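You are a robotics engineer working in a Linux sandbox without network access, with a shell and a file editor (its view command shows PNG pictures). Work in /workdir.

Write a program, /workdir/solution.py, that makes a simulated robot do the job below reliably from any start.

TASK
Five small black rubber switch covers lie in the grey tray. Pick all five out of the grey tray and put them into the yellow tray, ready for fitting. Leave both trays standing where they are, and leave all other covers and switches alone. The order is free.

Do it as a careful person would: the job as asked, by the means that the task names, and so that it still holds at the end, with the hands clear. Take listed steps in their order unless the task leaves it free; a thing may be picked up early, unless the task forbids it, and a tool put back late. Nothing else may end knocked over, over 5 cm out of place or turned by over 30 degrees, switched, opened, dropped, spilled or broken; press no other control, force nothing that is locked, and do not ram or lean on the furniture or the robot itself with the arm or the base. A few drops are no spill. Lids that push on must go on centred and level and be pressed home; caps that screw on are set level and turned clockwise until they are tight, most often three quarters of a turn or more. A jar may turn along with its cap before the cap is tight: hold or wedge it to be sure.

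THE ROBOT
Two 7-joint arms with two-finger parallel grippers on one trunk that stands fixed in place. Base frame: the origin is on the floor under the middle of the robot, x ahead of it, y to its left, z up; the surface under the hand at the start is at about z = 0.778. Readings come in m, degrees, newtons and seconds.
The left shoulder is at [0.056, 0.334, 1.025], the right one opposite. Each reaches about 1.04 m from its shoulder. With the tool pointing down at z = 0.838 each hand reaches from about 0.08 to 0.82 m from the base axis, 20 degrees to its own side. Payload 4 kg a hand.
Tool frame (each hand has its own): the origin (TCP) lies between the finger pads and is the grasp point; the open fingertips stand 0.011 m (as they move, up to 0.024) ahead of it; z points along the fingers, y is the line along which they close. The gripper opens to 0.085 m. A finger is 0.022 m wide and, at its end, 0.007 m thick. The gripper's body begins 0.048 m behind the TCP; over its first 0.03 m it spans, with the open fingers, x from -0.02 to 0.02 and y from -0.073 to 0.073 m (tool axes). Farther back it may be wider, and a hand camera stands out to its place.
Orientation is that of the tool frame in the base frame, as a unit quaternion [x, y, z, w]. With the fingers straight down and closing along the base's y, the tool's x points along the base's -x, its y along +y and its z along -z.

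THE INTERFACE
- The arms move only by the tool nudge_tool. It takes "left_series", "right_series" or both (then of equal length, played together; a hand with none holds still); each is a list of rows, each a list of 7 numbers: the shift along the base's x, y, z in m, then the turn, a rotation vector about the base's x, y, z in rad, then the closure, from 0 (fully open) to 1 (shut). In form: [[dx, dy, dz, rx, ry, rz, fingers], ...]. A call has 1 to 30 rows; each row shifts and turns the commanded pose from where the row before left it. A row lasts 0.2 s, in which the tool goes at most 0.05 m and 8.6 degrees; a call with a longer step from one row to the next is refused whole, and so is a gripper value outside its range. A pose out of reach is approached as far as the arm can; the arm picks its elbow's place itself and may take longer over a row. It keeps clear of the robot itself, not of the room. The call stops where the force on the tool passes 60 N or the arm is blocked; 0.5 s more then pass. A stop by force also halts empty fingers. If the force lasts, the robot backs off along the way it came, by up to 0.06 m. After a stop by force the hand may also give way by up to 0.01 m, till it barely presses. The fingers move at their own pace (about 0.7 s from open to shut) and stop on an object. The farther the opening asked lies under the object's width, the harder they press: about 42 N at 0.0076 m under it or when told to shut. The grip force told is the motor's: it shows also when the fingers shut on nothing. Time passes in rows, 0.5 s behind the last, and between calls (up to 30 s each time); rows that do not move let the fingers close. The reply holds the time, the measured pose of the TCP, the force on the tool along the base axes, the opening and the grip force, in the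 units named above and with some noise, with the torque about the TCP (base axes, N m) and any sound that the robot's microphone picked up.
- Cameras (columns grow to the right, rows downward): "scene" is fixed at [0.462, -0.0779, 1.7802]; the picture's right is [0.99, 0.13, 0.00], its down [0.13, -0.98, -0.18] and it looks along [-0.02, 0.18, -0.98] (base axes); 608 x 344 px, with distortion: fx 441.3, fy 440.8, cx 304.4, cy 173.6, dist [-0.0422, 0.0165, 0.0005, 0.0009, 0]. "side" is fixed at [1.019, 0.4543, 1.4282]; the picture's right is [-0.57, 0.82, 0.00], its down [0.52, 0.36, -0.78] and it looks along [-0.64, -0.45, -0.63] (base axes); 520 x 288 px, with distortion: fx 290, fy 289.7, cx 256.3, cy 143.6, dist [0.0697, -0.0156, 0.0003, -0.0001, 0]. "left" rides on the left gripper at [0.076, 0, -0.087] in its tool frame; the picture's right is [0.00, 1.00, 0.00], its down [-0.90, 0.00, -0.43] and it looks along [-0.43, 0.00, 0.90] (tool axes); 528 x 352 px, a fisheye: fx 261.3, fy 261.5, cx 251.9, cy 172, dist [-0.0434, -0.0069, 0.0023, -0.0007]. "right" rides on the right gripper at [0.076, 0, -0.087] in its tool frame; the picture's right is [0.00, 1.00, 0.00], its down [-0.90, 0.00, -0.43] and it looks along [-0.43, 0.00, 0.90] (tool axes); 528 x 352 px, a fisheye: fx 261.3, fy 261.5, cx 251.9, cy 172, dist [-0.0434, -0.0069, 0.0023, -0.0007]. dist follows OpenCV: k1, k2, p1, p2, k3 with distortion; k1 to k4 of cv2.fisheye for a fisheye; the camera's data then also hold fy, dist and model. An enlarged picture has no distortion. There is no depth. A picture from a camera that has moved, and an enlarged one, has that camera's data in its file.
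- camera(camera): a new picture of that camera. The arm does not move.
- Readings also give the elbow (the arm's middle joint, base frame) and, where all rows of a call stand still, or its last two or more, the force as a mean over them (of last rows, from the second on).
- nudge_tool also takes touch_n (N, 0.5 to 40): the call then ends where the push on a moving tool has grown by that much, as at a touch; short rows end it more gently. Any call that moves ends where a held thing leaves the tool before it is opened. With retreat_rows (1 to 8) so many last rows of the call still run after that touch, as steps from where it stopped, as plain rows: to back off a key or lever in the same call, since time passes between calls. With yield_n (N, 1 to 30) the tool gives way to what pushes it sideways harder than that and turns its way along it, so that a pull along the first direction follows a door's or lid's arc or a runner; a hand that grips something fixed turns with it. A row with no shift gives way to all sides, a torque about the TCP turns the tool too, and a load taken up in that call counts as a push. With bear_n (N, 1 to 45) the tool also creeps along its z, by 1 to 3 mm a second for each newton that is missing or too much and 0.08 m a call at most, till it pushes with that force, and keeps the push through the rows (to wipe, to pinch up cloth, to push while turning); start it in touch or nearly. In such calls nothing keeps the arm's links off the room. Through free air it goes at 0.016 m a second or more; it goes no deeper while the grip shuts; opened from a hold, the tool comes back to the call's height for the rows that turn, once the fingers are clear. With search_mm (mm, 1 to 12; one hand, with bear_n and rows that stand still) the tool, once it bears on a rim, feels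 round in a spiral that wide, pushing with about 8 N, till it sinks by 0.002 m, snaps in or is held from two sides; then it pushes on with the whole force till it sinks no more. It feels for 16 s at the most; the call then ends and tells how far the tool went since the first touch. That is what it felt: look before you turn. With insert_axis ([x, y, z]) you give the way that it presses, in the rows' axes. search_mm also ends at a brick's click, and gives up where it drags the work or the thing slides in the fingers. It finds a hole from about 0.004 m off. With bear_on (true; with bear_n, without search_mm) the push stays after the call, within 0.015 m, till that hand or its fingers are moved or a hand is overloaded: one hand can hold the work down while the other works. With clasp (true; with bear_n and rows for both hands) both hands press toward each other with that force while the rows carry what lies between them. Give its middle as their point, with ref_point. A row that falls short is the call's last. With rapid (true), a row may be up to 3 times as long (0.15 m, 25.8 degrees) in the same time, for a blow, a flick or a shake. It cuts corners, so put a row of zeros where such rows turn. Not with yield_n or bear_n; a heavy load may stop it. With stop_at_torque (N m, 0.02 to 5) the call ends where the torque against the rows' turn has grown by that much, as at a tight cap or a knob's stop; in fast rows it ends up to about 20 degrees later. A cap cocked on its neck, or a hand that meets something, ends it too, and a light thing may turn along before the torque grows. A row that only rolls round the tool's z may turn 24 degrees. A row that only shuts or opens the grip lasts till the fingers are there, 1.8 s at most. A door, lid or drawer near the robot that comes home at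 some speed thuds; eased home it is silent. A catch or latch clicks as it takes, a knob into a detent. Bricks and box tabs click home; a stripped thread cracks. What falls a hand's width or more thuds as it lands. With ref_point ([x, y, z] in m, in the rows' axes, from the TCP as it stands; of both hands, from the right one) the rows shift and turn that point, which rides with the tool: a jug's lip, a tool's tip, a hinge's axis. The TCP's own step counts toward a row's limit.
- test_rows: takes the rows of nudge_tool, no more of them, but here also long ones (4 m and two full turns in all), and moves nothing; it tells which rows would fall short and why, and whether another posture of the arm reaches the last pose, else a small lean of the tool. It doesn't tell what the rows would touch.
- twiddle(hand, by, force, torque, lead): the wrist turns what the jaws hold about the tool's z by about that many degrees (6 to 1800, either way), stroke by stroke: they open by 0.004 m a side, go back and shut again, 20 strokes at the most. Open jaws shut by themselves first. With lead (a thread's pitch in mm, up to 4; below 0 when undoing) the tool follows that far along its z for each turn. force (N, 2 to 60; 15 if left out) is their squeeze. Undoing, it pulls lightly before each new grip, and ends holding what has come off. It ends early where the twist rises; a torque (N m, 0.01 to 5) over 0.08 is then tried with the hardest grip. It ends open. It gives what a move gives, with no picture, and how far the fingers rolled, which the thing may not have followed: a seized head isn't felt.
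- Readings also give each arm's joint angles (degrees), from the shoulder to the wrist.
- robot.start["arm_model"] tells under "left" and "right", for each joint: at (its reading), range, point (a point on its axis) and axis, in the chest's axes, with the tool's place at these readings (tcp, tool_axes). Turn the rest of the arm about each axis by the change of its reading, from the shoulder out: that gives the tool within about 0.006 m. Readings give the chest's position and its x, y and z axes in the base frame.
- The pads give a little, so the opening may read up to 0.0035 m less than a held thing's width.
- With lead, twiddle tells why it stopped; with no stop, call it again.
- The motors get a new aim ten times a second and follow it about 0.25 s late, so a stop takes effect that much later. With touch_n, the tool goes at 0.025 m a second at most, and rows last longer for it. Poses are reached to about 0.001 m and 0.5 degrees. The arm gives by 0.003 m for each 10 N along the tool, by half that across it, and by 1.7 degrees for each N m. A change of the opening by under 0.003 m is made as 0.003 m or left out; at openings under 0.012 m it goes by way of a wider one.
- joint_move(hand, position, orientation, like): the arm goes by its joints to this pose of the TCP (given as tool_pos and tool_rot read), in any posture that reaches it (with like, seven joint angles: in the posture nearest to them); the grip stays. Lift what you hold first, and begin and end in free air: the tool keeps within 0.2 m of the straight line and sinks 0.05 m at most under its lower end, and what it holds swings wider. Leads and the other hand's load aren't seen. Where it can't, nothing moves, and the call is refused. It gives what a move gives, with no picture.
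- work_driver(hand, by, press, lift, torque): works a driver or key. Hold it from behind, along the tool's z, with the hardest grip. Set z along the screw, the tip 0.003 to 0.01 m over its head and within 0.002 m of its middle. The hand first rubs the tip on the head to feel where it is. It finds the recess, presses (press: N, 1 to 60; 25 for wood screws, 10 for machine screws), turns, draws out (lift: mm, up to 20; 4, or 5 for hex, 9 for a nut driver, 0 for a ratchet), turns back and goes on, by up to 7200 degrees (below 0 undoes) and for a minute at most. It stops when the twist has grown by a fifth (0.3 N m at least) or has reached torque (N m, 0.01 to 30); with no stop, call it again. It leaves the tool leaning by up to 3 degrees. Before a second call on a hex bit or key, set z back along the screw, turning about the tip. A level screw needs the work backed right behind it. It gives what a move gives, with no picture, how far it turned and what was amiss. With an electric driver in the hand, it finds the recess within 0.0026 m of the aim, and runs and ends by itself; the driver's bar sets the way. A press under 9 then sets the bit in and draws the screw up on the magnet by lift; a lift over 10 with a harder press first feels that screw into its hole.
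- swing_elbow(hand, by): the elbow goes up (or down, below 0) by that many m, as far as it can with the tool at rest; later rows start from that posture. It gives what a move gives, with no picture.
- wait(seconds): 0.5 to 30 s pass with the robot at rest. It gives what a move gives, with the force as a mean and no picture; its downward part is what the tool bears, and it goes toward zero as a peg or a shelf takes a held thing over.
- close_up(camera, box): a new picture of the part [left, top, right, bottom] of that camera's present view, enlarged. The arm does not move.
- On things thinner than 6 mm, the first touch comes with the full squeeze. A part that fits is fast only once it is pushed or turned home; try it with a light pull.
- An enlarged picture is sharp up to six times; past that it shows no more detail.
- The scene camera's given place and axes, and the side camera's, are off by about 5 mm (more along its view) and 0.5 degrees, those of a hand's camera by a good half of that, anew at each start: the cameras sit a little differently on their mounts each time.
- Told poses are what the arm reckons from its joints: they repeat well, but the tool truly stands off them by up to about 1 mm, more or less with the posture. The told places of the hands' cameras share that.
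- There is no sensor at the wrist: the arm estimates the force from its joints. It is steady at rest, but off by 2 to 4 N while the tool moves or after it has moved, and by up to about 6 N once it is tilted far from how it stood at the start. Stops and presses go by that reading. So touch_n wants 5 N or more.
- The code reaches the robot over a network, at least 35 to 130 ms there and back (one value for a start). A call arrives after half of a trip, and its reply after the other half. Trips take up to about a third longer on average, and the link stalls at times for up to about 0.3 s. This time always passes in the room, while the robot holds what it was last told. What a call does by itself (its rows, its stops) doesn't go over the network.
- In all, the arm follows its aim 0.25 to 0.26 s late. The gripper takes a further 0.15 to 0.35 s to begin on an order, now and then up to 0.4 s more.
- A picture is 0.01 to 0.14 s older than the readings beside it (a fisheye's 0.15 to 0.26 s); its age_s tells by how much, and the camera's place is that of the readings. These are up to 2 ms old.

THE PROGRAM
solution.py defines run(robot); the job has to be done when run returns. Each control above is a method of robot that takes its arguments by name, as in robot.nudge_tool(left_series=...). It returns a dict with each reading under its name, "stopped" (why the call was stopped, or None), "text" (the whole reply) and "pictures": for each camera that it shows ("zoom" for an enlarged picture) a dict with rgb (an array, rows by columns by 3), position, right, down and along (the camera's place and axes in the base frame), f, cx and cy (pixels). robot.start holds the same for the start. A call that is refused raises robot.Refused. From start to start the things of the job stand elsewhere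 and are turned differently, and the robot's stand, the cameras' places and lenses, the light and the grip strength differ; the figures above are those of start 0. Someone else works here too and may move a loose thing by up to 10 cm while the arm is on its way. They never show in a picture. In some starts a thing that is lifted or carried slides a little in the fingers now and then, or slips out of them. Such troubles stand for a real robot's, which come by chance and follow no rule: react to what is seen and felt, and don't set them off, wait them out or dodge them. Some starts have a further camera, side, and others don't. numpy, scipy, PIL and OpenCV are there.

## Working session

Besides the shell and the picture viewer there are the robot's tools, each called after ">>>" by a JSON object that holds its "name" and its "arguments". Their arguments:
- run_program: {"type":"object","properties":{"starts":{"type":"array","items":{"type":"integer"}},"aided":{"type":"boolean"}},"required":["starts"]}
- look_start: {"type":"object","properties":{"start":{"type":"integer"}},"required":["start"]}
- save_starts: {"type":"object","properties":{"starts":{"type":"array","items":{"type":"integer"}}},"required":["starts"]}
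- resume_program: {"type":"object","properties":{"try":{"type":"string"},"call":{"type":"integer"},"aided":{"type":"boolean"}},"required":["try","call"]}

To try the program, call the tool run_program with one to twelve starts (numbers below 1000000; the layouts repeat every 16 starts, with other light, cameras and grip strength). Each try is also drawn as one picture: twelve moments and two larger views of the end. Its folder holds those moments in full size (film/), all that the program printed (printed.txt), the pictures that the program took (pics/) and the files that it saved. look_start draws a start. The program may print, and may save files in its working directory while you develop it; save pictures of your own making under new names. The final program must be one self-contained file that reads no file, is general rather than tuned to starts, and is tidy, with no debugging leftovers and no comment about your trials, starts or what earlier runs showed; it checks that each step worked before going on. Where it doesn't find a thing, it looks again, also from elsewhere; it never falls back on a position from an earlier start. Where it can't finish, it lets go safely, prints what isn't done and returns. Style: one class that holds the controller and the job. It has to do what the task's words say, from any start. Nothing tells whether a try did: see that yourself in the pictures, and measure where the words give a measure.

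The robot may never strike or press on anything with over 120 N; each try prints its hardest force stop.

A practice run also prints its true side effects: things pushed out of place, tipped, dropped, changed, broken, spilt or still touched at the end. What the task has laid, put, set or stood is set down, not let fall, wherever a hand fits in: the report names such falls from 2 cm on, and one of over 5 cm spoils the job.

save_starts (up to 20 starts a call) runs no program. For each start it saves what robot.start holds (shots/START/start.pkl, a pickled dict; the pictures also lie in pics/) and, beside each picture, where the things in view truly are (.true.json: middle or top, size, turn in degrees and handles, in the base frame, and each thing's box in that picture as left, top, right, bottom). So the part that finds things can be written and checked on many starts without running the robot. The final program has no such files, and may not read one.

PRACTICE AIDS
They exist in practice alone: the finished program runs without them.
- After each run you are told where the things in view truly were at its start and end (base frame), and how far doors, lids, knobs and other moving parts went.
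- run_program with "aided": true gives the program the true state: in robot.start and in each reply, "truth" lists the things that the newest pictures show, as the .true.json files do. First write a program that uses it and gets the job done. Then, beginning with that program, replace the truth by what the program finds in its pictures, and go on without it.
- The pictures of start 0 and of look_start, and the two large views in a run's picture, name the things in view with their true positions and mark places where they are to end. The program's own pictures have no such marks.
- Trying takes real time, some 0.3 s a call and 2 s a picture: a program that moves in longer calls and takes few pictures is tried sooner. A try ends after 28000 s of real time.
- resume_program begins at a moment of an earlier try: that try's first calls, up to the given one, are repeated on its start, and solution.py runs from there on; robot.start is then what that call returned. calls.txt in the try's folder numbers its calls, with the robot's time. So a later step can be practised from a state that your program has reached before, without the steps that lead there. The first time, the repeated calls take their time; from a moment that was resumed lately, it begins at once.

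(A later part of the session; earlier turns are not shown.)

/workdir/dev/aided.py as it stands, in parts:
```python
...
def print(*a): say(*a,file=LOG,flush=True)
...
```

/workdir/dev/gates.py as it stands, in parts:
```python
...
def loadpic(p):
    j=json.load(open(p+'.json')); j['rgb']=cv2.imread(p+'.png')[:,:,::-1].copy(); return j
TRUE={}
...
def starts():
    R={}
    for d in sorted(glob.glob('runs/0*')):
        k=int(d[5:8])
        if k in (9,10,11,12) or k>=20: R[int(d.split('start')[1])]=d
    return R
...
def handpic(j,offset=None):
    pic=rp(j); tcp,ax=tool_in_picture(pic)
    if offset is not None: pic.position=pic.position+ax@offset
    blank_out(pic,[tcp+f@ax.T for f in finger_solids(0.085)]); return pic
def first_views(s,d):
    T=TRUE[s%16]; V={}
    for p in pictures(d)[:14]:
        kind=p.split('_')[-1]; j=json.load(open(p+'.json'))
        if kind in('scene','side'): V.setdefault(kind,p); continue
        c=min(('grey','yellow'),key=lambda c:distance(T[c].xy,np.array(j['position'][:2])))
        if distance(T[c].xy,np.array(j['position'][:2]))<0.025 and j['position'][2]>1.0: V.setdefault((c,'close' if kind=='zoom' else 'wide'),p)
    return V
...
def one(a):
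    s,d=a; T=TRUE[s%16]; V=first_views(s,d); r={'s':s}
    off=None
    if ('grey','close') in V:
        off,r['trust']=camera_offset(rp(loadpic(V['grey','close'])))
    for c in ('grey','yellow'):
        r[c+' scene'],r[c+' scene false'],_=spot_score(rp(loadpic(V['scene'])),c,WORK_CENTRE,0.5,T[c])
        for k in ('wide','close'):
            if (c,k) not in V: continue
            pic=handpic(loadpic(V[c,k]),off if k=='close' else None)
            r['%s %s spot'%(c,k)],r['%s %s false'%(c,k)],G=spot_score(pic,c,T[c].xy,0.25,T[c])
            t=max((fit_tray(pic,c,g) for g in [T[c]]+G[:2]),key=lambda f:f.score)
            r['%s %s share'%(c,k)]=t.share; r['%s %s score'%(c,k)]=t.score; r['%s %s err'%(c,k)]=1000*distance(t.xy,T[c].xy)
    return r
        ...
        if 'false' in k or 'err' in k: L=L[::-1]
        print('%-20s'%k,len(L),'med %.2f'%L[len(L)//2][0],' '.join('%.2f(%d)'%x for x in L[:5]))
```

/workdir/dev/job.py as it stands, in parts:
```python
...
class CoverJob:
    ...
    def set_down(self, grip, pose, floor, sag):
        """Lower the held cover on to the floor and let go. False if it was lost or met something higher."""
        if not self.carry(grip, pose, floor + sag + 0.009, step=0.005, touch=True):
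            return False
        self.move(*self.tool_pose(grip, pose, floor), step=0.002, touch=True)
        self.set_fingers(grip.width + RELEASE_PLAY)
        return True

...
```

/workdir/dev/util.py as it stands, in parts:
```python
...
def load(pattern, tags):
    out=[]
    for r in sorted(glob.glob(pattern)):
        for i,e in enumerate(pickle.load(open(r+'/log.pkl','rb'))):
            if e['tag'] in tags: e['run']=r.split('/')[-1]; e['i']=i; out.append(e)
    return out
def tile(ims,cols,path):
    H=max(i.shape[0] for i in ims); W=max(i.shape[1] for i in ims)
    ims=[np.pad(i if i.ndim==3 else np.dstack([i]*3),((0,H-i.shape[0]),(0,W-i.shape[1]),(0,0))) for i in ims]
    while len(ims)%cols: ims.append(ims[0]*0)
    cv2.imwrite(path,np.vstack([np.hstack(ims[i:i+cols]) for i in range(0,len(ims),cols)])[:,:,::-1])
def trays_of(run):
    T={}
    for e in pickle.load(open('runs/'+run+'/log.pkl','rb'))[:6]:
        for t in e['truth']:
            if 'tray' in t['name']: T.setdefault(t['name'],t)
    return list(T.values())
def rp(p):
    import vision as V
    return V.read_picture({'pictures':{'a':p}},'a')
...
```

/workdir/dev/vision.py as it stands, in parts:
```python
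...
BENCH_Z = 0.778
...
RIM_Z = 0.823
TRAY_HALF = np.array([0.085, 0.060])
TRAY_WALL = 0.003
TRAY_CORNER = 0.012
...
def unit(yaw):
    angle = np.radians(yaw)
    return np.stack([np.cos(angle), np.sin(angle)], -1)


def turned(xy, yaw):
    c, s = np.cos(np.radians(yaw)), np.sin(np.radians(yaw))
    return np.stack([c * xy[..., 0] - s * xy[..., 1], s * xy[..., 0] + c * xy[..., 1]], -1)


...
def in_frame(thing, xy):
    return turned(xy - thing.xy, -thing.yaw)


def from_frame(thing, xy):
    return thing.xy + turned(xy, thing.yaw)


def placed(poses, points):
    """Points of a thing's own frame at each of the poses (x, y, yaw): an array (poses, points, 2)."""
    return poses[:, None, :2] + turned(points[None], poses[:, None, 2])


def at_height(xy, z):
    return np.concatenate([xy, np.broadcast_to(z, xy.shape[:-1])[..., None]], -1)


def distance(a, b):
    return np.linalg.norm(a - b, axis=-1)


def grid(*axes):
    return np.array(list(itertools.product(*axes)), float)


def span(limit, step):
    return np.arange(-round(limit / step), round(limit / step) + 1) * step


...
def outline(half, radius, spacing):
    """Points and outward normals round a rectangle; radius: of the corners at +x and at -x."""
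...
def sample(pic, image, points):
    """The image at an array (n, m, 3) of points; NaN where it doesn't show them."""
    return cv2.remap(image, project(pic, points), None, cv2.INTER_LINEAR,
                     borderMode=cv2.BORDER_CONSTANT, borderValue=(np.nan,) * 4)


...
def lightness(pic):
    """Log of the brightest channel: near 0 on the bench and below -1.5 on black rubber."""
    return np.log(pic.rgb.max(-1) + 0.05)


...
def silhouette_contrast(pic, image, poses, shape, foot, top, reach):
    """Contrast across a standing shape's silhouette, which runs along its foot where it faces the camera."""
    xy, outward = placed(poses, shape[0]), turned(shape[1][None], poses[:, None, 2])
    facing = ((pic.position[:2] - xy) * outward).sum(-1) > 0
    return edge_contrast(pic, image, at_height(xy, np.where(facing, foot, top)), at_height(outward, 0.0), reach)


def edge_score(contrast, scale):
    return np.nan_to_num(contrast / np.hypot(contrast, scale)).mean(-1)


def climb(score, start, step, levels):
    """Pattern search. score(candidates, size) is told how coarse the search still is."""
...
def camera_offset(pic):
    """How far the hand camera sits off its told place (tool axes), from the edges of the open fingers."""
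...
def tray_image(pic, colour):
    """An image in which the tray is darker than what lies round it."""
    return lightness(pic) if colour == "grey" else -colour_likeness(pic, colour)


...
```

View /workdir/runs/024_start111/film.png

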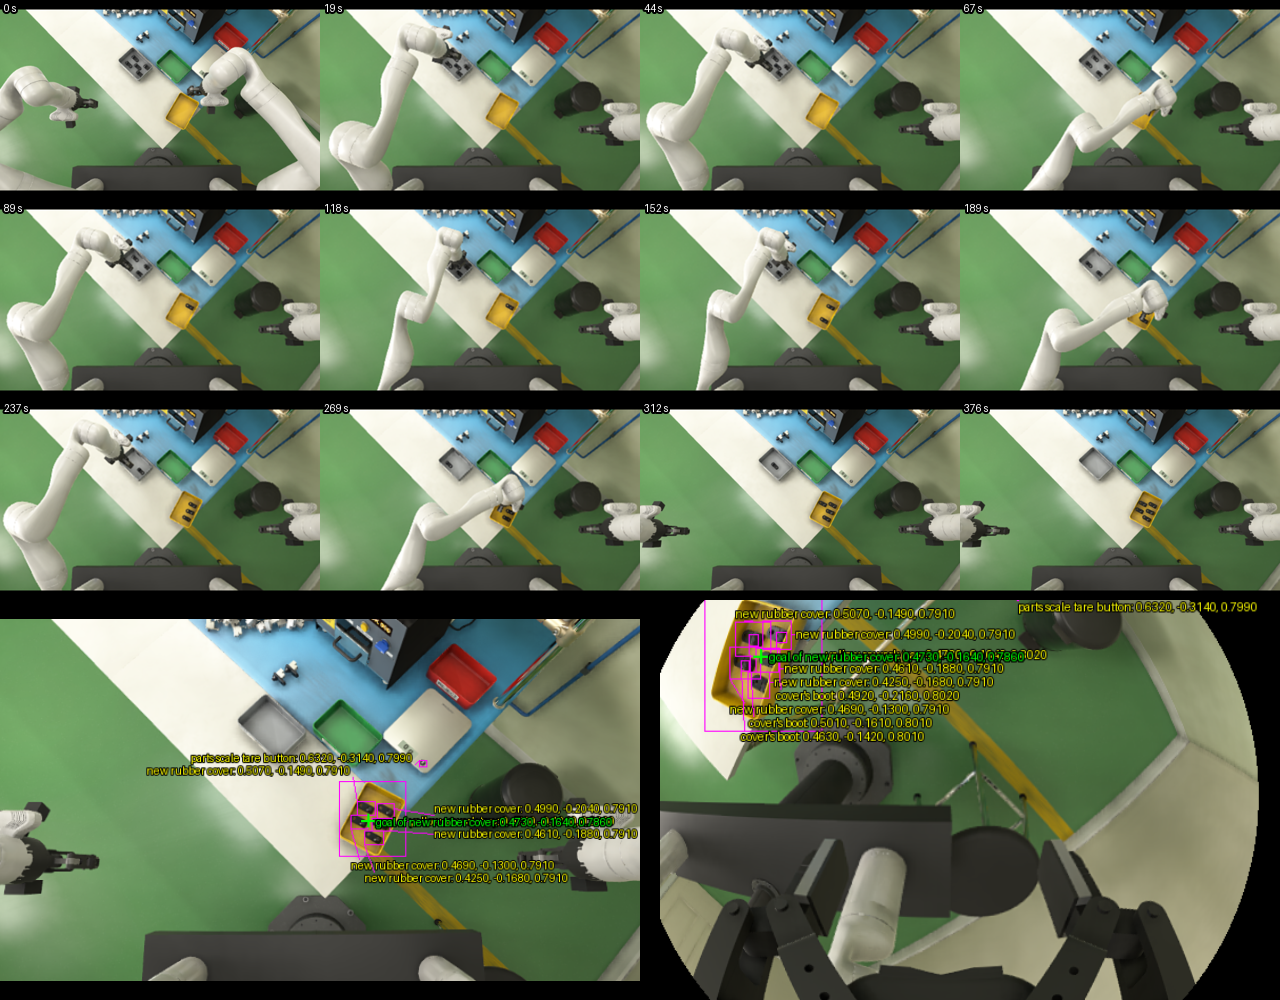

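```bash
cd /workdir && awk '($1>=56 && $1<=68) || ($1>=90 && $1<=104)' runs/024_start111/log.txt | grep "^    [0-9]" | cut -c1-220; cat dev/view.py
```

```text
    57 take 118.1 [0.7329, 0.1025, 0.8077] F [-2.2, -0.5, -1.0] w 0.036 j [21, 69, 6, 32, -3, 78, -63] 
    58 take 119.6 [0.7329, 0.1023, 0.808] F [-1.7, 0.5, 1.1] w 0.0225 j [21, 69, 6, 31, -3, 78, -63] 
    59 deliver 121.4 [0.7324, 0.1024, 0.8566] F [-2.0, 0.3, -1.8] w 0.0225 j [21, 67, 6, 27, -3, 85, -63] 
    60 deliver 126.8 [0.4487, -0.14, 0.8563] F [-2.6, 1.0, -0.5] w 0.0225 j [35, 54, -32, 64, 25, 67, 56] 
    62 deliver 129.7 [0.4176, -0.1409, 0.835] F [-1.2, 1.3, -0.8] w 0.0225 j [36, 53, -31, 71, 25, 62, 52] 
    63 set_down 131.4 [0.4173, -0.1405, 0.8163] F [-1.5, 1.7, 0.3] w 0.0225 j [36, 54, -31, 72, 25, 59, 52] 
    64 set_down 133.4 [0.4188, -0.1419, 0.8128] F [-1.2, -0.5, -1.7] w 0.0 j [36, 54, -30, 73, 26, 58, 52] ['stopped in row 7 (left hand): the force on the tool changed by as much as was asked; the c']
    65 set_down 135.1 [0.4188, -0.142, 0.8129] F [-1.2, -0.5, -1.7] w 0.0288 j [36, 54, -30, 73, 26, 58, 52] 
    66 inspect 136.7 [0.4191, -0.1421, 0.8618] F [-2.1, -0.4, -0.3] w 0.0288 j [36, 51, -32, 69, 24, 65, 53] 
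    67 inspect 140.2 [0.4182, -0.1133, 0.9226] F [-1.7, 0.1, -2.2] w 0.0853 j [50, 34, -6, 85, 11, 51, -30] 
    91 take 180.5 [0.736, 0.1032, 0.808] F [-1.5, 2.4, 0.0] w 0.0367 j [20, 70, 3, 29, 0, 79, -66] 
    92 take 182.1 [0.7361, 0.1031, 0.8083] F [-1.8, 2.7, 0.7] w 0.0225 j [20, 70, 3, 29, 0, 79, -66] 
    93 deliver 183.8 [0.7359, 0.1032, 0.8565] F [-3.1, -0.5, 0.0] w 0.0225 j [20, 69, 3, 22, 0, 88, -65] 
    94 deliver 189.4 [0.4601, -0.1565, 0.8567] F [-2.2, 0.6, -1.8] w 0.0225 j [36, 57, -33, 58, 26, 71, 55] 
    96 deliver 191.9 [0.451, -0.1702, 0.8342] F [-1.3, 0.2, 0.2] w 0.0225 j [38, 58, -32, 59, 27, 68, 54] 
    97 set_down 193.7 [0.4522, -0.1692, 0.8168] F [-2.0, 1.9, 0.2] w 0.0225 j [37, 60, -32, 60, 27, 66, 53] 
    98 set_down 195.6 [0.4527, -0.1705, 0.8127] F [-2.0, 1.3, 1.0] w 0.0 j [37, 60, -32, 60, 27, 66, 54] ['stopped in row 7 (left hand): the force on the tool changed by as much as was asked; the c']
    99 set_down 197.1 [0.4523, -0.1706, 0.8124] F [-1.4, 1.8, 0.3] w 0.0288 j [37, 60, -32, 60, 27, 66, 53] 
    100 inspect 198.7 [0.4526, -0.1705, 0.8605] F [-2.3, 2.2, -1.5] w 0.0288 j [37, 57, -33, 57, 26, 71, 54] 
    101 inspect 202.2 [0.4134, -0.1215, 0.9228] F [-1.5, 0.6, -2.4] w 0.0853 j [49, 35, -9, 83, 13, 52, -33] 
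    103 inspect 203.6 [0.4245, -0.135, 0.922] F [-2.3, 1.4, -0.5] w 0.0853 j [50, 37, -8, 80, 13, 54, -35] 
import sys,pickle; sys.path.insert(0,'dev')
from util import *
import vision as V
def view(items,cols=3,size=420,gamma=0.6):
    ims=[]
    for run,n in items:
        e=[e for e in pickle.load(open('runs/%s/log.pkl'%run,'rb')) if e['n']==n][0]
        im=e['pic']['rgb']; s=size/im.shape[1]
        im=(255*(cv2.resize(im,None,fx=s,fy=s,interpolation=cv2.INTER_AREA)/255.)**gamma).astype(np.uint8)
        cv2.putText(im,'%s %d'%(run[4:],n),(3,12),0,0.45,(255,0,255),1); ims.append(im)
    tile(ims,cols,'dev/v.png')
if __name__=='__main__':
    run=None; it=[]
    for a in sys.argv[1:]:
        if a.isdigit(): it.append((run,int(a)))
        else: run=a
    view(it)
```

```bash
cd /workdir && ls runs/024_start111 | head; grep -E "^(63|64|65|97|98|99)[ :]" runs/024_start111/calls.txt | cut -c1-400; grep -l "set_down.* w 0.0 " runs/*/log.txt; grep -c "set_down.*stopped" runs/01*/log.txt runs/02*/log.txt | grep -v ":0"
```

```text
calls.txt
film
film.png
log.pkl
log.txt
pics
printed.txt
solution.py
63 131.4 s nudge_tool
64 133.4 s nudge_tool
65 135.1 s nudge_tool
97 193.7 s nudge_tool
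98 195.6 s nudge_tool
99 197.1 s nudge_tool
runs/010_start4/log.txt
runs/024_start111/log.txt
runs/010_start10/log.txt:1
runs/010_start14/log.txt:1
runs/010_start15/log.txt:2
runs/010_start2/log.txt:2
runs/010_start4/log.txt:1
runs/011_start18/log.txt:1
runs/012_start21/log.txt:1
runs/012_start22/log.txt:1
runs/012_start23/log.txt:2
runs/018_start22/log.txt:4
runs/019_start22/log.txt:1
runs/020_start20/log.txt:2
runs/020_start22/log.txt:1
runs/021_start28/log.txt:1
runs/021_start29/log.txt:1
runs/021_start32/log.txt:1
runs/024_start111/log.txt:2
```

```bash
cd /workdir && python dev/view.py 024_start111 9 61 68 95 102 104
```

```text
(no output)
```

View /workdir/dev/v.png

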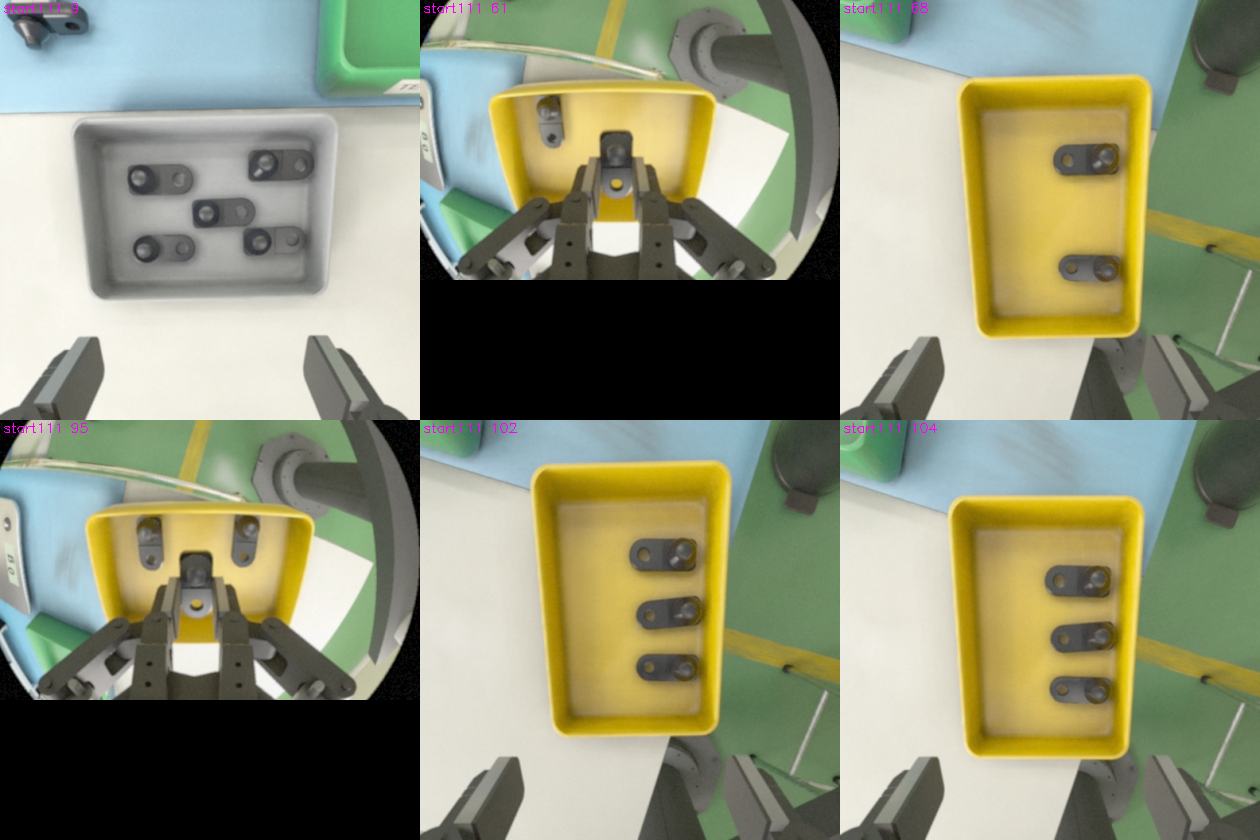

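```bash
cd /workdir && grep -h "set_down.*stopped" runs/010*/log.txt runs/011*/log.txt runs/012*/log.txt runs/021*/log.txt | cut -c1-200; grep -B3 -A6 "set_down.* w 0.0 " runs/010_start4/log.txt | cut -c1-200
```

```text
    148 set_down 268.0 [0.4791, -0.1469, 0.8125] F [0.4, -1.7, 2.0] w 0.008 j [41, 58, -18, 58, 17, 66, 3] ['stopped in row 6 (left hand): the force on the tool changed by as much as was asked; the c'
    23 set_down 57.6 [0.4721, -0.0721, 0.8075] F [-2.0, 2.0, 0.2] w 0.0224 j [28, 54, -33, 75, 31, 59, 60] ['stopped in row 7 (left hand): the force on the tool changed by as much as was asked; the c'
    50 set_down 112.3 [0.4164, -0.1431, 0.8121] F [1.4, -0.7, 0.6] w 0.0223 j [33, 57, -40, 72, 34, 62, 47] ['stopped in row 6 (left hand): the force on the tool changed by as much as was asked; the c
    104 set_down 218.7 [0.4972, -0.1309, 0.813] F [0.8, -1.5, 1.5] w 0.0223 j [33, 61, -34, 58, 31, 69, 58] ['stopped in row 5 (left hand): the force on the tool changed by as much as was asked; the c
    77 set_down 156.9 [0.3542, -0.0604, 0.8109] F [0.6, 2.4, 1.6] w 0.0223 j [36, 44, -27, 95, 25, 47, 3] ['stopped in row 6 (left hand): the force on the tool changed by as much as was asked; the c']
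    104 set_down 208.0 [0.3449, -0.1182, 0.8106] F [2.9, 2.4, 2.1] w 0.0223 j [42, 48, -27, 86, 25, 52, 0] ['stopped in row 7 (left hand): the force on the tool changed by as much as was asked; the c'
    131 set_down 249.0 [0.4811, -0.1282, 0.8131] F [-1.2, 1.7, 0.6] w 0.0 j [40, 56, -17, 62, 16, 64, -15] ['stopped in row 6 (left hand): the force on the tool changed by as much as was asked; the c'
    233 set_down 426.9 [0.3964, -0.1111, 0.8354] F [-0.4, 1.0, 2.9] w 0.0073 j [26, 57, -54, 78, 47, 68, 14] ['stopped in row 9 (left hand): the force on the tool changed by as much as was asked; the 
    281 set_down 493.5 [0.3639, -0.1085, 0.824] F [-0.4, 0.0, 0.1] w 0.0121 j [45, 45, -18, 85, 15, 53, 10] ['stopped in row 7 (left hand): the force on the tool changed by as much as was asked; the c
    273 set_down 470.9 [0.5705, 0.012, 0.8119] F [0.0, 0.7, 0.6] w 0.0251 j [38, 52, 12, 69, -10, 60, -69] ['stopped in row 5 (left hand): the force on the tool changed by as much as was asked; the c'
    172 set_down 335.7 [0.4467, 0.0401, 0.8076] F [-1.7, 1.6, 0.4] w 0.0223 j [19, 44, -28, 96, 27, 47, -4] ['stopped in row 6 (left hand): the force on the tool changed by as much as was asked; the c
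    254 set_down 457.8 [0.6558, 0.0891, 0.8106] F [-0.7, 1.4, 1.5] w 0.0152 j [21, 57, -2, 57, 2, 65, -50] ['stopped in row 6 (left hand): the force on the tool changed by as much as was asked; the c'
    57 set_down 114.7 [0.376, -0.0704, 0.8115] F [0.9, 2.4, 0.8] w 0.0224 j [41, 44, -18, 91, 16, 48, -22] ['stopped in row 5 (left hand): the force on the tool changed by as much as was asked; the c'
    93 set_down 182.4 [0.4472, -0.0253, 0.8076] F [0.7, 1.7, 0.7] w 0.0225 j [38, 44, -7, 88, 6, 49, -74] ['stopped in row 7 (left hand): the force on the tool changed by as much as was asked; the c']
    215 set_down 416.0 [0.4342, -0.0065, 0.81] F [-1.8, 2.0, 1.3] w 0.0137 j [24, 46, -30, 92, 28, 50, -25] ['stopped in row 26 (left hand): the force on the tool changed by as much as was asked; the 
128 yellow_tray_stands RESULT True
    129 deliver 245.5 [0.4807, -0.1282, 0.8337] F [-0.6, 1.6, -0.5] w 0.0224 j [39, 55, -18, 61, 16, 66, -14] 
    130 set_down 247.3 [0.4801, -0.1286, 0.816] F [-0.4, 1.3, -0.5] w 0.0224 j [40, 56, -17, 62, 16, 65, -14] 
    131 set_down 249.0 [0.4811, -0.1282, 0.8131] F [-1.2, 1.7, 0.6] w 0.0 j [40, 56, -17, 62, 16, 64, -15] ['stopped in row 6 (left hand): the force on the tool changed by as much as was asked; the c'
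    132 set_down 250.7 [0.481, -0.1283, 0.813] F [-0.1, 0.7, -0.9] w 0.0288 j [40, 56, -17, 62, 16, 64, -15] 
132 set_down RESULT True
132 deliver RESULT True
    133 inspect 252.3 [0.4816, -0.1283, 0.8615] F [1.3, 0.5, -0.2] w 0.0288 j [40, 53, -18, 60, 15, 69, -14] 
    134 inspect 253.9 [0.4048, -0.0888, 0.9216] F [0.0, 0.5, -1.4] w 0.0848 j [40, 32, -18, 91, 16, 48, -22] 
135 inspect yellow [ 0.448  -0.1355] 45.8 score 0.92 cam [0.1 0.6 2.7] 0.89
```

```bash
cd /workdir && sed -n 1,60p dev/util.py; python - <<'E'
import sys; sys.path.insert(0,'dev')
from util import *
for d in sorted(glob.glob('runs/009_*')+glob.glob('runs/010_*'),key=lambda d:int(d.split('start')[1])):
    T=trays_of(d[5:])
    L=pickle.load(open(d+'/log.pkl','rb'))
    first=[t['centre'][2] for e in L[:6] for t in (e['truth'] or []) if t['name']=='new rubber cover']
    last=[t['centre'][2] for t in (L[-1]['truth'] or []) if t['name']=='new rubber cover']
    print(d[5:],[(t['name'][:5],t['centre'][2],t.get('tilt')) for t in T], 'grey covers %.4f..%.4f'%(min(first),max(first)), 'yellow', np.round(sorted(last),4))
print(T)
E
```

```text
import numpy as np, cv2, pickle, glob, json
from scipy.spatial.transform import Rotation as Rot
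np.set_printoptions(precision=4, suppress=True, linewidth=170)
def load(pattern, tags):
    out=[]
    for r in sorted(glob.glob(pattern)):
        for i,e in enumerate(pickle.load(open(r+'/log.pkl','rb'))):
            if e['tag'] in tags: e['run']=r.split('/')[-1]; e['i']=i; out.append(e)
    return out
def tile(ims,cols,path):
    H=max(i.shape[0] for i in ims); W=max(i.shape[1] for i in ims)
    ims=[np.pad(i if i.ndim==3 else np.dstack([i]*3),((0,H-i.shape[0]),(0,W-i.shape[1]),(0,0))) for i in ims]
    while len(ims)%cols: ims.append(ims[0]*0)
    cv2.imwrite(path,np.vstack([np.hstack(ims[i:i+cols]) for i in range(0,len(ims),cols)])[:,:,::-1])
def trays_of(run):
    T={}
    for e in pickle.load(open('runs/'+run+'/log.pkl','rb'))[:6]:
        for t in e['truth']:
            if 'tray' in t['name']: T.setdefault(t['name'],t)
    return list(T.values())
def rp(p):
    import vision as V
    return V.read_picture({'pictures':{'a':p}},'a')
_off={}
def calibrated(e,opening=None):
    import vision as V
    if e['run'] not in _off:
        g=[x for x in pickle.load(open('runs/'+e['run']+'/log.pkl','rb')) if x['tag']=='greyz'][0]
        o,q=V.camera_offset(rp(g['pic'])); _off[e['run']]=o if q>0.8 else np.zeros(3)
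    pic=rp(e['pic']); tcp,ax=V.tool_in_picture(pic); pic.position=pic.position+ax@_off[e['run']]
    V.blank_out(pic,[tcp+f@ax.T for f in V.finger_solids(e['cur']['left_gripper_width'])])
    return pic
def show(pic): return np.clip(np.nan_to_num(pic.rgb,nan=0.0)*230+np.isnan(pic.rgb)*[120,0,120],0,255).astype(np.uint8)
def draw(im,pic,c,z,col):
    import vision as V
    P=V.from_frame(c,np.array([[1,1],[-1,1],[-1,-1],[1,-1],[1.3,0]])*getattr(c,'half',V.TRAY_HALF))
    cv2.polylines(im,[V.project(pic,V.at_height(P,z)).round().astype(np.int32)],True,col,1)
def newpic(e,opening=None):
    import vision as V
    pic=rp(e['pic'])
    if e['pic']['rgb'].shape[1]==528:
        tcp,ax=V.tool_in_picture(pic); pic.position=pic.position+ax@e['offset']
        V.blank_out(pic,[tcp+f@ax.T for f in V.finger_solids(e['cur']['left_gripper_width'])])
    return pic
009_start0 [('yello', 0.8, 0), ('grey ', 0.8, 0), ('green', 0.802, 0)] grey covers 0.7900..0.7900 yellow [0.79 0.79 0.79 0.79 0.79]
009_start1 [('yello', 0.8, 0), ('grey ', 0.8, 0), ('green', 0.802, 0)] grey covers 0.7900..0.7900 yellow [0.79 0.79 0.79 0.79 0.79]
010_start2 [('yello', 0.8, 0), ('grey ', 0.8, 0), ('green', 0.802, 0)] grey covers 0.7900..0.7900 yellow [0.79 0.79 0.79 0.79 0.79]
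009_start3 [('yello', 0.8, 0), ('grey ', 0.8, 0), ('green', 0.802, 0)] grey covers 0.7900..0.7900 yellow [0.79 0.79 0.79 0.79 0.79]
010_start4 [('yello', 0.8, 0), ('grey ', 0.8, 0), ('green', 0.802, 0)] grey covers 0.7900..0.7900 yellow [0.79 0.79 0.79 0.79 0.79]
010_start5 [('yello', 0.8, 0), ('grey ', 0.8, 0), ('green', 0.802, 0)] grey covers 0.7900..0.7900 yellow [0.79 0.79 0.79 0.79 0.79]
010_start6 [('yello', 0.8, 0), ('grey ', 0.8, 0), ('green', 0.802, 0)] grey covers 0.7900..0.7900 yellow [0.79 0.79 0.79 0.79 0.79]
010_start7 [('yello', 0.8, 0), ('grey ', 0.8, 0), ('green', 0.802, 0)] grey covers 0.7900..0.7900 yellow [0.79 0.79 0.79 0.79 0.79]
009_start8 [('yello', 0.8, 0), ('grey ', 0.8, 0), ('green', 0.802, 0)] grey covers 0.7900..0.7900 yellow [0.79 0.79 0.79 0.79 0.79]
010_start9 [('yello', 0.8, 0), ('grey ', 0.8, 0), ('green', 0.802, 0)] grey covers 0.7900..0.7900 yellow [0.79 0.79 0.79 0.79 0.79]
010_start10 [('yello', 0.8, 0), ('grey ', 0.8, 0), ('green', 0.802, 0)] grey covers 0.7900..0.7900 yellow [0.79  0.79  0.79  0.79  0.792]
010_start11 [('yello', 0.8, 0), ('grey ', 0.8, 0), ('green', 0.802, 0)] grey covers 0.7900..0.7900 yellow [0.79 0.79 0.79 0.79 0.79]
010_start12 [('yello', 0.8, 0), ('grey ', 0.8, 0), ('green', 0.802, 0)] grey covers 0.7900..0.7900 yellow [0.79 0.79 0.79 0.79 0.79]
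010_start13 [('yello', 0.8, 0), ('grey ', 0.8, 0), ('green', 0.802, 0)] grey covers 0.7900..0.7900 yellow [0.79 0.79 0.79 0.79 0.79]
010_start14 [('yello', 0.8, 0), ('grey ', 0.8, 0), ('green', 0.802, 0)] grey covers 0.7900..0.7900 yellow [0.79 0.79 0.79 0.79 0.79]
010_start15 [('yello', 0.802, 1), ('grey ', 0.8, 0), ('green', 0.802, 0)] grey covers 0.7900..0.7900 yellow [0.79  0.79  0.791 0.791 0.791]
[{'name': 'yellow rework tray', 'centre': [0.464, -0.143, 0.802], 'size': [0.17, 0.12, 0.045], 'yaw': 149.0, 'tilt': 1, 'foot_top_z': [0.778, 0.825]}, {'name': 'grey counting tray', 'centre': [0.735, 0.113, 0.8], 'size': [0.17, 0.12, 0.045], 'yaw': -135.0, 'tilt': 0, 'foot_top_z': [0.778, 0.823]}, {'name': 'green OK tray', 'centre': [0.718, -0.103, 0.802], 'size': [0.17, 0.12, 0.045], 'yaw': -135.0, 'tilt': 0, 'foot_top_z': [0.78, 0.825]}]
```

```bash
cd /workdir && cat > dev/t_rim.py <<'E'
import sys,os; sys.path.insert(0,'/workdir/dev'); os.chdir('/workdir')
from gates import *
def fit2(pic,colour,guess,w_in,w_out,scale=0.25):
    image=tray_image(pic,colour)
    inner=outline(TRAY_HALF-TRAY_WALL,TRAY_CORNER-TRAY_WALL,0.004); outer=outline(TRAY_HALF,TRAY_CORNER,0.004)
    def sc(poses,reach,scale):
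        a=edge_score(silhouette_contrast(pic,image,poses,inner,RIM_Z,RIM_Z,reach),scale)
        b=edge_score(silhouette_contrast(pic,image,poses,outer,BENCH_Z,RIM_Z,reach),scale)
        return w_in*a+w_out*b
    trials=[*guess.xy,guess.yaw]+grid(span(0.009,0.0015),span(0.009,0.0015),span(6,1.5))
    start=trials[np.argmax(sc(trials,0.0015,0.15))]
    pose,score=climb(lambda p,size:sc(p,0.001,scale),start,[0.001,0.001,0.7],3)
    return SimpleNamespace(xy=pose[:2],yaw=pose[2],score=score)
def one(a):
    s,d=a; T=TRUE[s%16]; V=first_views(s,d); r={'s':s}
    if ('grey','close') not in V: return r
    off,_=camera_offset(rp(loadpic(V['grey','close'])))
    for c in ('grey','yellow'):
      for k in ('wide','close'):
        if (c,k) not in V: continue
        pic=handpic(loadpic(V[c,k]),off if k=='close' else None)
        for w in ((1,0),(1,0.5),(1,1),(0.5,1),(0,1)):
            g=SimpleNamespace(xy=T[c].xy+[0.002,-0.002],yaw=T[c].yaw+1)
            t=fit2(pic,c,g,*w); r['%s %s %s'%(c,k,w)]=1000*distance(t.xy,T[c].xy)
    return r
if __name__=='__main__':
    with Pool(2) as p: R=p.map(one,sorted(starts().items()))
    for k in R[0]:
        if k=='s': continue
        L=sorted(((r[k],r['s']) for r in R if k in r),reverse=True)
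        print('%-24s'%k,len(L),'med %.2f'%L[len(L)//2][0],' '.join('%.1f(%d)'%x for x in L[:6]))
E
time python dev/t_rim.py
```

```text
grey wide (1, 0)         52 med 3.26 6.1(103) 5.8(108) 5.6(0) 5.4(17) 5.2(19) 5.2(112)
grey wide (1, 0.5)       52 med 3.18 6.3(111) 6.0(108) 5.8(32) 5.8(103) 5.3(20) 5.3(0)
grey wide (1, 1)         52 med 3.55 8.6(0) 8.1(20) 6.6(111) 6.5(32) 6.5(108) 6.5(9)
grey wide (0.5, 1)       52 med 5.03 9.1(20) 9.0(0) 8.5(17) 7.8(117) 7.7(112) 7.6(16)
grey wide (0, 1)         52 med 5.30 14.7(103) 9.5(0) 9.4(17) 9.4(27) 9.0(9) 8.8(117)
grey close (1, 0)        52 med 1.12 6.0(111) 2.8(25) 2.5(27) 2.4(104) 2.3(106) 2.3(32)
grey close (1, 0.5)      52 med 5.90 9.0(106) 7.7(18) 7.7(0) 7.6(112) 7.4(102) 7.3(113)
grey close (1, 1)        52 med 6.37 9.6(106) 8.2(112) 8.1(7) 7.8(24) 7.7(114) 7.7(18)
grey close (0.5, 1)      52 med 6.36 9.6(106) 8.2(112) 8.1(7) 7.9(117) 7.8(24) 7.7(114)
grey close (0, 1)        52 med 4.81 6.8(27) 6.6(104) 6.3(106) 6.2(10) 6.0(101) 6.0(25)
yellow wide (1, 0)       52 med 3.40 10.9(106) 9.4(108) 9.2(19) 7.9(6) 7.8(29) 7.5(21)
yellow wide (1, 0.5)     52 med 3.05 8.3(19) 7.9(12) 7.3(115) 6.3(112) 6.3(29) 6.1(30)
yellow wide (1, 1)       52 med 2.85 7.8(19) 6.7(12) 6.0(112) 5.6(113) 5.6(103) 5.4(106)
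yellow wide (0.5, 1)     52 med 2.93 6.7(19) 5.3(108) 5.3(103) 5.2(113) 5.0(106) 4.6(111)
yellow wide (0, 1)       52 med 2.76 5.9(19) 5.3(108) 5.0(106) 4.7(17) 4.6(103) 4.5(111)
yellow close (1, 0)      52 med 3.35 5.8(106) 5.7(25) 5.6(111) 5.4(104) 5.1(10) 4.5(31)
yellow close (1, 0.5)    52 med 2.30 4.3(106) 4.2(17) 4.0(10) 3.7(16) 3.6(108) 3.5(28)
yellow close (1, 1)      52 med 1.46 3.6(111) 3.3(17) 3.1(100) 2.5(25) 2.5(103) 2.4(4)
yellow close (0.5, 1)    52 med 1.06 2.8(111) 2.7(18) 2.4(27) 2.4(7) 2.3(106) 2.2(25)
yellow close (0, 1)      52 med 1.12 2.7(18) 2.7(111) 2.5(7) 2.4(27) 2.3(106) 2.2(25)
real	1m11.302s
user	1m47.828s
sys	0m23.499s
```

```bash
cd /workdir && cat > dev/t_prof.py <<'E'
import sys,os; sys.path.insert(0,'/workdir/dev'); os.chdir('/workdir')
from gates import *
S=starts(); ims=[]
for s in [111,102,7,106,0,25]:
    d=S[s]; T=TRUE[s%16]['grey']; V=first_views(s,d)
    off,_=camera_offset(rp(loadpic(V['grey','close']))); pic=handpic(loadpic(V['grey','close']),off)
    cell=0.0005
    xs,ys=np.meshgrid(span(0.1,cell),-span(0.075,cell))
    pts=at_height(from_frame(T,np.stack([xs,ys],-1)),RIM_Z)
    im=np.clip(np.nan_to_num(sample(pic,pic.rgb,pts))*230,0,255).astype(np.uint8).copy()
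    for inset,col in ((0,(255,0,0)),(0.003,(0,0,255))):
        P=outline(TRAY_HALF-inset,TRAY_CORNER-inset,0.012)[0]
        for x,y in P: im[int(round((0.075-y)/cell)),int(round((x+0.1)/cell))]=col
    cv2.putText(im,str(s),(3,14),0,0.5,(255,0,255),1); ims.append(im)
    img=lightness(pic)
    print(s,'cam in tray frame',np.round(in_frame(T,pic.position[:2]),3))
    for side in range(4):
        n=unit(90.*side); t=unit(90.*side+90); depth,length=np.roll(TRAY_HALF,side)
        P=(depth+np.arange(-0.010,0.0061,0.001))[:,None,None]*n+np.linspace(-0.7,0.7,30)[None,:,None]*length*t
        print('  side',side,' '.join('%5.2f'%v for v in np.nanmedian(sample(pic,img,at_height(from_frame(T,P),RIM_Z)),1)))
tile(ims,3,'dev/v.png')
print('  mm    ',' '.join('%5d'%v for v in range(-10,7)))
E
python dev/t_prof.py
```

```text
111 cam in tray frame [-0.001 -0.002]
  side 0 -0.40 -0.37 -0.32 -0.27 -0.21 -0.21 -0.33 -0.38 -0.37 -0.35 -0.33 -0.32 -0.31 -0.30 -0.29 -0.28 -0.27
  side 1 -0.60 -0.51 -0.42 -0.35 -0.31 -0.26 -0.19 -0.14 -0.19 -0.35 -0.44 -0.58 -0.78 -0.64 -0.61 -0.56 -0.50
  side 2 -1.11 -1.09 -1.05 -1.03 -1.00 -0.94 -0.85 -0.66 -0.38 -0.19 -0.10 -0.07 -0.05 -0.04 -0.03 -0.02 -0.02
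  side 3 -0.88 -0.83 -0.78 -0.74 -0.68 -0.58 -0.43 -0.26 -0.18 -0.19 -0.19 -0.18 -0.16 -0.14 -0.13 -0.11 -0.08
102 cam in tray frame [-0.002 -0.001]
  side 0 -0.58 -0.52 -0.48 -0.42 -0.38 -0.34 -0.31 -0.27 -0.20 -0.24 -0.45 -0.46 -0.44 -0.43 -0.41 -0.39 -0.37
  side 1 -0.57 -0.48 -0.41 -0.36 -0.31 -0.26 -0.19 -0.13 -0.26 -0.40 -0.44 -0.55 -0.93 -0.66 -0.65 -0.61 -0.54
  side 2 -1.14 -1.12 -1.08 -1.05 -0.97 -0.85 -0.52 -0.21 -0.11 -0.07 -0.07 -0.07 -0.05 -0.04 -0.04 -0.04 -0.04
  side 3 -0.90 -0.84 -0.83 -0.80 -0.77 -0.73 -0.66 -0.58 -0.37 -0.21 -0.19 -0.22 -0.22 -0.20 -0.19 -0.18 -0.15
7 cam in tray frame [-0.001 -0.002]
  side 0 -0.64 -0.60 -0.55 -0.51 -0.46 -0.42 -0.38 -0.34 -0.26 -0.23 -0.37 -0.44 -0.42 -0.41 -0.39 -0.38 -0.37
  side 1 -0.76 -0.67 -0.59 -0.51 -0.46 -0.40 -0.35 -0.28 -0.19 -0.24 -0.34 -0.39 -0.57 -0.78 -0.63 -0.57 -0.52
  side 2 -1.09 -1.06 -1.03 -0.98 -0.89 -0.72 -0.39 -0.18 -0.10 -0.07 -0.06 -0.05 -0.04 -0.03 -0.03 -0.02 -0.02
  side 3 -0.84 -0.82 -0.80 -0.77 -0.73 -0.67 -0.54 -0.35 -0.26 -0.24 -0.23 -0.22 -0.21 -0.20 -0.18 -0.16 -0.14
106 cam in tray frame [-0.004  0.001]
  side 0 -0.64 -0.61 -0.57 -0.53 -0.50 -0.45 -0.41 -0.33 -0.23 -0.38 -0.41 -0.38 -0.36 -0.35 -0.33 -0.31 -0.30
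  side 1 -0.86 -0.79 -0.70 -0.61 -0.55 -0.49 -0.45 -0.40 -0.38 -0.33 -0.20 -0.17 -0.34 -0.40 -0.50 -0.89 -0.63
  side 2 -1.18 -1.16 -1.14 -1.11 -1.07 -1.04 -0.96 -0.77 -0.37 -0.19 -0.09 -0.06 -0.06 -0.05 -0.03 -0.02 -0.02
  side 3 -0.87 -0.83 -0.78 -0.71 -0.60 -0.39 -0.26 -0.24 -0.21 -0.21 -0.20 -0.20 -0.18 -0.16 -0.13 -0.09 -0.07
0 cam in tray frame [0.001 0.   ]
  side 0 -0.57 -0.53 -0.49 -0.46 -0.42 -0.39 -0.35 -0.27 -0.23 -0.41 -0.45 -0.44 -0.42 -0.40 -0.39 -0.37 -0.36
  side 1 -0.67 -0.57 -0.50 -0.46 -0.41 -0.38 -0.37 -0.29 -0.19 -0.18 -0.31 -0.39 -0.50 -0.85 -0.61 -0.58 -0.52
  side 2 -1.12 -1.10 -1.06 -1.02 -0.99 -0.91 -0.71 -0.31 -0.15 -0.05 -0.03 -0.02 -0.01 -0.00  0.00  0.00  0.01
  side 3 -0.83 -0.81 -0.78 -0.72 -0.66 -0.61 -0.42 -0.25 -0.20 -0.18 -0.19 -0.19 -0.18 -0.16 -0.14 -0.13 -0.10
25 cam in tray frame [-0.005  0.002]
  side 0 -0.66 -0.64 -0.61 -0.57 -0.54 -0.48 -0.33 -0.38 -0.50 -0.50 -0.49 -0.48 -0.46 -0.43 -0.41 -0.40 -0.38
  side 1 -0.94 -0.92 -0.83 -0.77 -0.73 -0.69 -0.64 -0.59 -0.55 -0.42 -0.20 -0.25 -0.31 -0.36 -0.49 -0.82 -0.61
  side 2 -1.26 -1.24 -1.22 -1.20 -1.15 -1.11 -1.08 -1.01 -0.86 -0.46 -0.21 -0.14 -0.07 -0.06 -0.04 -0.03 -0.03
  side 3 -0.89 -0.88 -0.86 -0.80 -0.71 -0.50 -0.31 -0.31 -0.26 -0.24 -0.23 -0.22 -0.21 -0.19 -0.16 -0.13 -0.11
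  mm       -10    -9    -8    -7    -6    -5    -4    -3    -2    -1     0     1     2     3     4     5     6
```

View /workdir/dev/v.png

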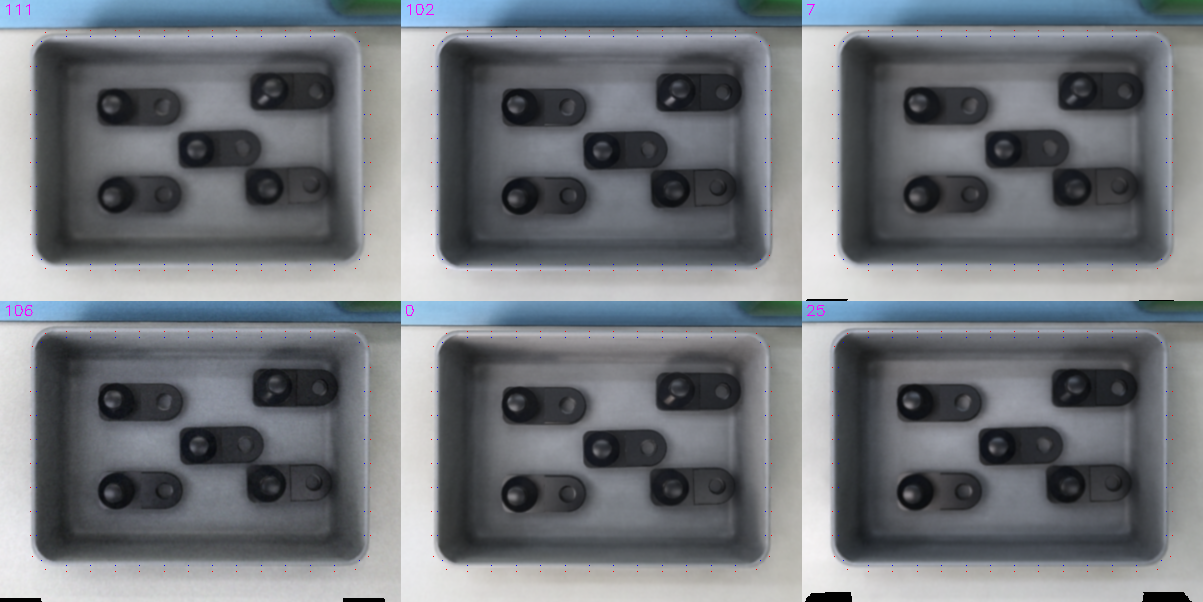

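```bash
cd /workdir && cat > dev/t_rim.py <<'E'
import sys,os; sys.path.insert(0,'/workdir/dev'); os.chdir('/workdir')
from gates import *
def fit2(pic,guess,inset,r,w_out):
    image=lightness(pic)
    shape=outline(TRAY_HALF-inset,TRAY_CORNER-inset,0.004)
    def con(poses,reach):
        xy=at_height(placed(poses,shape[0]),RIM_Z); n=at_height(turned(shape[1][None],poses[:,None,2]),0.0)
        m=sample(pic,image,xy)
        return m-sample(pic,image,xy-reach*n)+w_out*(m-sample(pic,image,xy+reach*n))
    trials=[*guess.xy,guess.yaw]+grid(span(0.009,0.0015),span(0.009,0.0015),span(6,1.5))
    start=trials[np.argmax(edge_score(con(trials,r+0.001),0.2))]
    pose,score=climb(lambda p,size:edge_score(con(p,r),0.25),start,[0.001,0.001,0.7],3)
    e=con(pose[None],r)
    return SimpleNamespace(xy=pose[:2],yaw=pose[2],score=score,share=np.mean(e>0.07)/max(np.isfinite(e).mean(),0.4))
VAR=[(0.002,0.003,1),(0.002,0.004,1),(0.0015,0.003,1),(0.002,0.003,0.5),(0.002,0.004,0.5),(0.0025,0.003,0.7)]
def one(a):
    s,d=a; T=TRUE[s%16]; V=first_views(s,d); r={'s':s}; c='grey'
    if (c,'close') not in V: return r
    off,_=camera_offset(rp(loadpic(V[c,'close'])))
    for k in ('wide','close'):
        if (c,k) not in V: continue
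        pic=handpic(loadpic(V[c,k]),off if k=='close' else None)
        for w in VAR:
            g=SimpleNamespace(xy=T[c].xy+[0.002,-0.002],yaw=T[c].yaw+1)
            t=fit2(pic,g,*w); r['%s %s err'%(k,w)]=1000*distance(t.xy,T[c].xy); r['%s %s share'%(k,w)]=t.share
            r['%s %s vec'%(k,w)]=1000*in_frame(T[c],t.xy)
    return r
if __name__=='__main__':
    with Pool(2) as p: R=p.map(one,sorted(starts().items()))
    for k in R[0]:
        if k=='s': continue
        if 'vec' in k: print('    mean',np.round(np.mean([r[k] for r in R if k in r],0),2)); continue
        L=sorted(((r[k],r['s']) for r in R if k in r),reverse='err' in k)
        print('%-36s'%k,len(L),'med %.2f'%L[len(L)//2][0],' '.join('%.2f(%d)'%x for x in L[:5]))
E
time python dev/t_rim.py
```

```text
wide (0.002, 0.003, 1) err           52 med 3.26 7.16(111) 7.06(21) 6.05(103) 6.02(108) 5.40(32)
wide (0.002, 0.003, 1) share         52 med 0.99 0.78(21) 0.79(19) 0.80(29) 0.85(108) 0.86(12)
    mean [-2.29 -0.34]
wide (0.002, 0.004, 1) err           52 med 3.29 6.82(111) 6.02(108) 5.80(103) 5.62(0) 5.59(32)
wide (0.002, 0.004, 1) share         52 med 1.00 0.83(29) 0.84(19) 0.85(21) 0.88(108) 0.92(12)
    mean [-2.21 -0.45]
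wide (0.0015, 0.003, 1) err          52 med 3.36 7.94(111) 6.05(103) 5.77(108) 5.53(0) 5.48(17)
wide (0.0015, 0.003, 1) share        52 med 0.99 0.70(111) 0.93(19) 0.93(29) 0.95(21) 0.96(12)
    mean [-2.25 -0.4 ]
wide (0.002, 0.003, 0.5) err         52 med 3.26 7.04(111) 6.05(103) 5.77(108) 5.39(0) 5.37(17)
wide (0.002, 0.003, 0.5) share       52 med 1.00 0.96(12) 0.97(19) 0.97(29) 0.97(111) 0.98(21)
    mean [-2.1  -0.34]
wide (0.002, 0.004, 0.5) err         52 med 3.26 6.82(111) 6.05(103) 5.77(108) 5.53(0) 5.37(17)
wide (0.002, 0.004, 0.5) share       52 med 1.00 0.96(12) 0.96(29) 0.97(19) 0.97(21) 0.98(30)
    mean [-2.17 -0.4 ]
wide (0.0025, 0.003, 0.7) err        52 med 3.40 9.42(108) 8.33(115) 8.28(106) 7.62(32) 7.29(12)
wide (0.0025, 0.003, 0.7) share      52 med 1.00 0.76(21) 0.78(12) 0.80(106) 0.80(115) 0.81(29)
    mean [-2.56 -0.3 ]
close (0.002, 0.003, 1) err          52 med 1.25 3.01(111) 2.76(25) 2.51(27) 2.36(106) 2.30(32)
close (0.002, 0.003, 1) share        52 med 1.00 1.00(0) 1.00(1) 1.00(2) 1.00(3) 1.00(4)
    mean [-0.56  0.41]
close (0.002, 0.004, 1) err          52 med 1.25 3.20(111) 2.76(25) 2.51(27) 2.36(106) 2.30(32)
close (0.002, 0.004, 1) share        52 med 1.00 1.00(0) 1.00(1) 1.00(2) 1.00(3) 1.00(4)
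    mean [-0.58  0.4 ]
close (0.0015, 0.003, 1) err         52 med 1.41 3.54(111) 3.26(25) 2.70(32) 2.69(27) 2.61(11)
close (0.0015, 0.003, 1) share       52 med 1.00 0.98(111) 0.99(1) 1.00(0) 1.00(2) 1.00(3)
    mean [-0.9   0.71]
close (0.002, 0.003, 0.5) err        52 med 1.25 3.05(111) 2.76(25) 2.51(27) 2.50(106) 2.36(104)
close (0.002, 0.003, 0.5) share      52 med 1.00 1.00(0) 1.00(1) 1.00(2) 1.00(3) 1.00(4)
    mean [-0.54  0.42]
close (0.002, 0.004, 0.5) err        52 med 1.25 3.20(111) 2.76(25) 2.51(27) 2.50(106) 2.36(104)
close (0.002, 0.004, 0.5) share      52 med 1.00 1.00(0) 1.00(1) 1.00(2) 1.00(3) 1.00(4)
    mean [-0.57  0.41]
close (0.0025, 0.003, 0.7) err       52 med 1.06 2.85(111) 2.76(25) 2.51(27) 2.36(106) 2.15(104)
close (0.0025, 0.003, 0.7) share     52 med 1.00 0.98(26) 1.00(0) 1.00(1) 1.00(2) 1.00(3)
    mean [-0.31  0.37]
real	0m28.589s
user	0m46.037s
sys	0m6.785s
```

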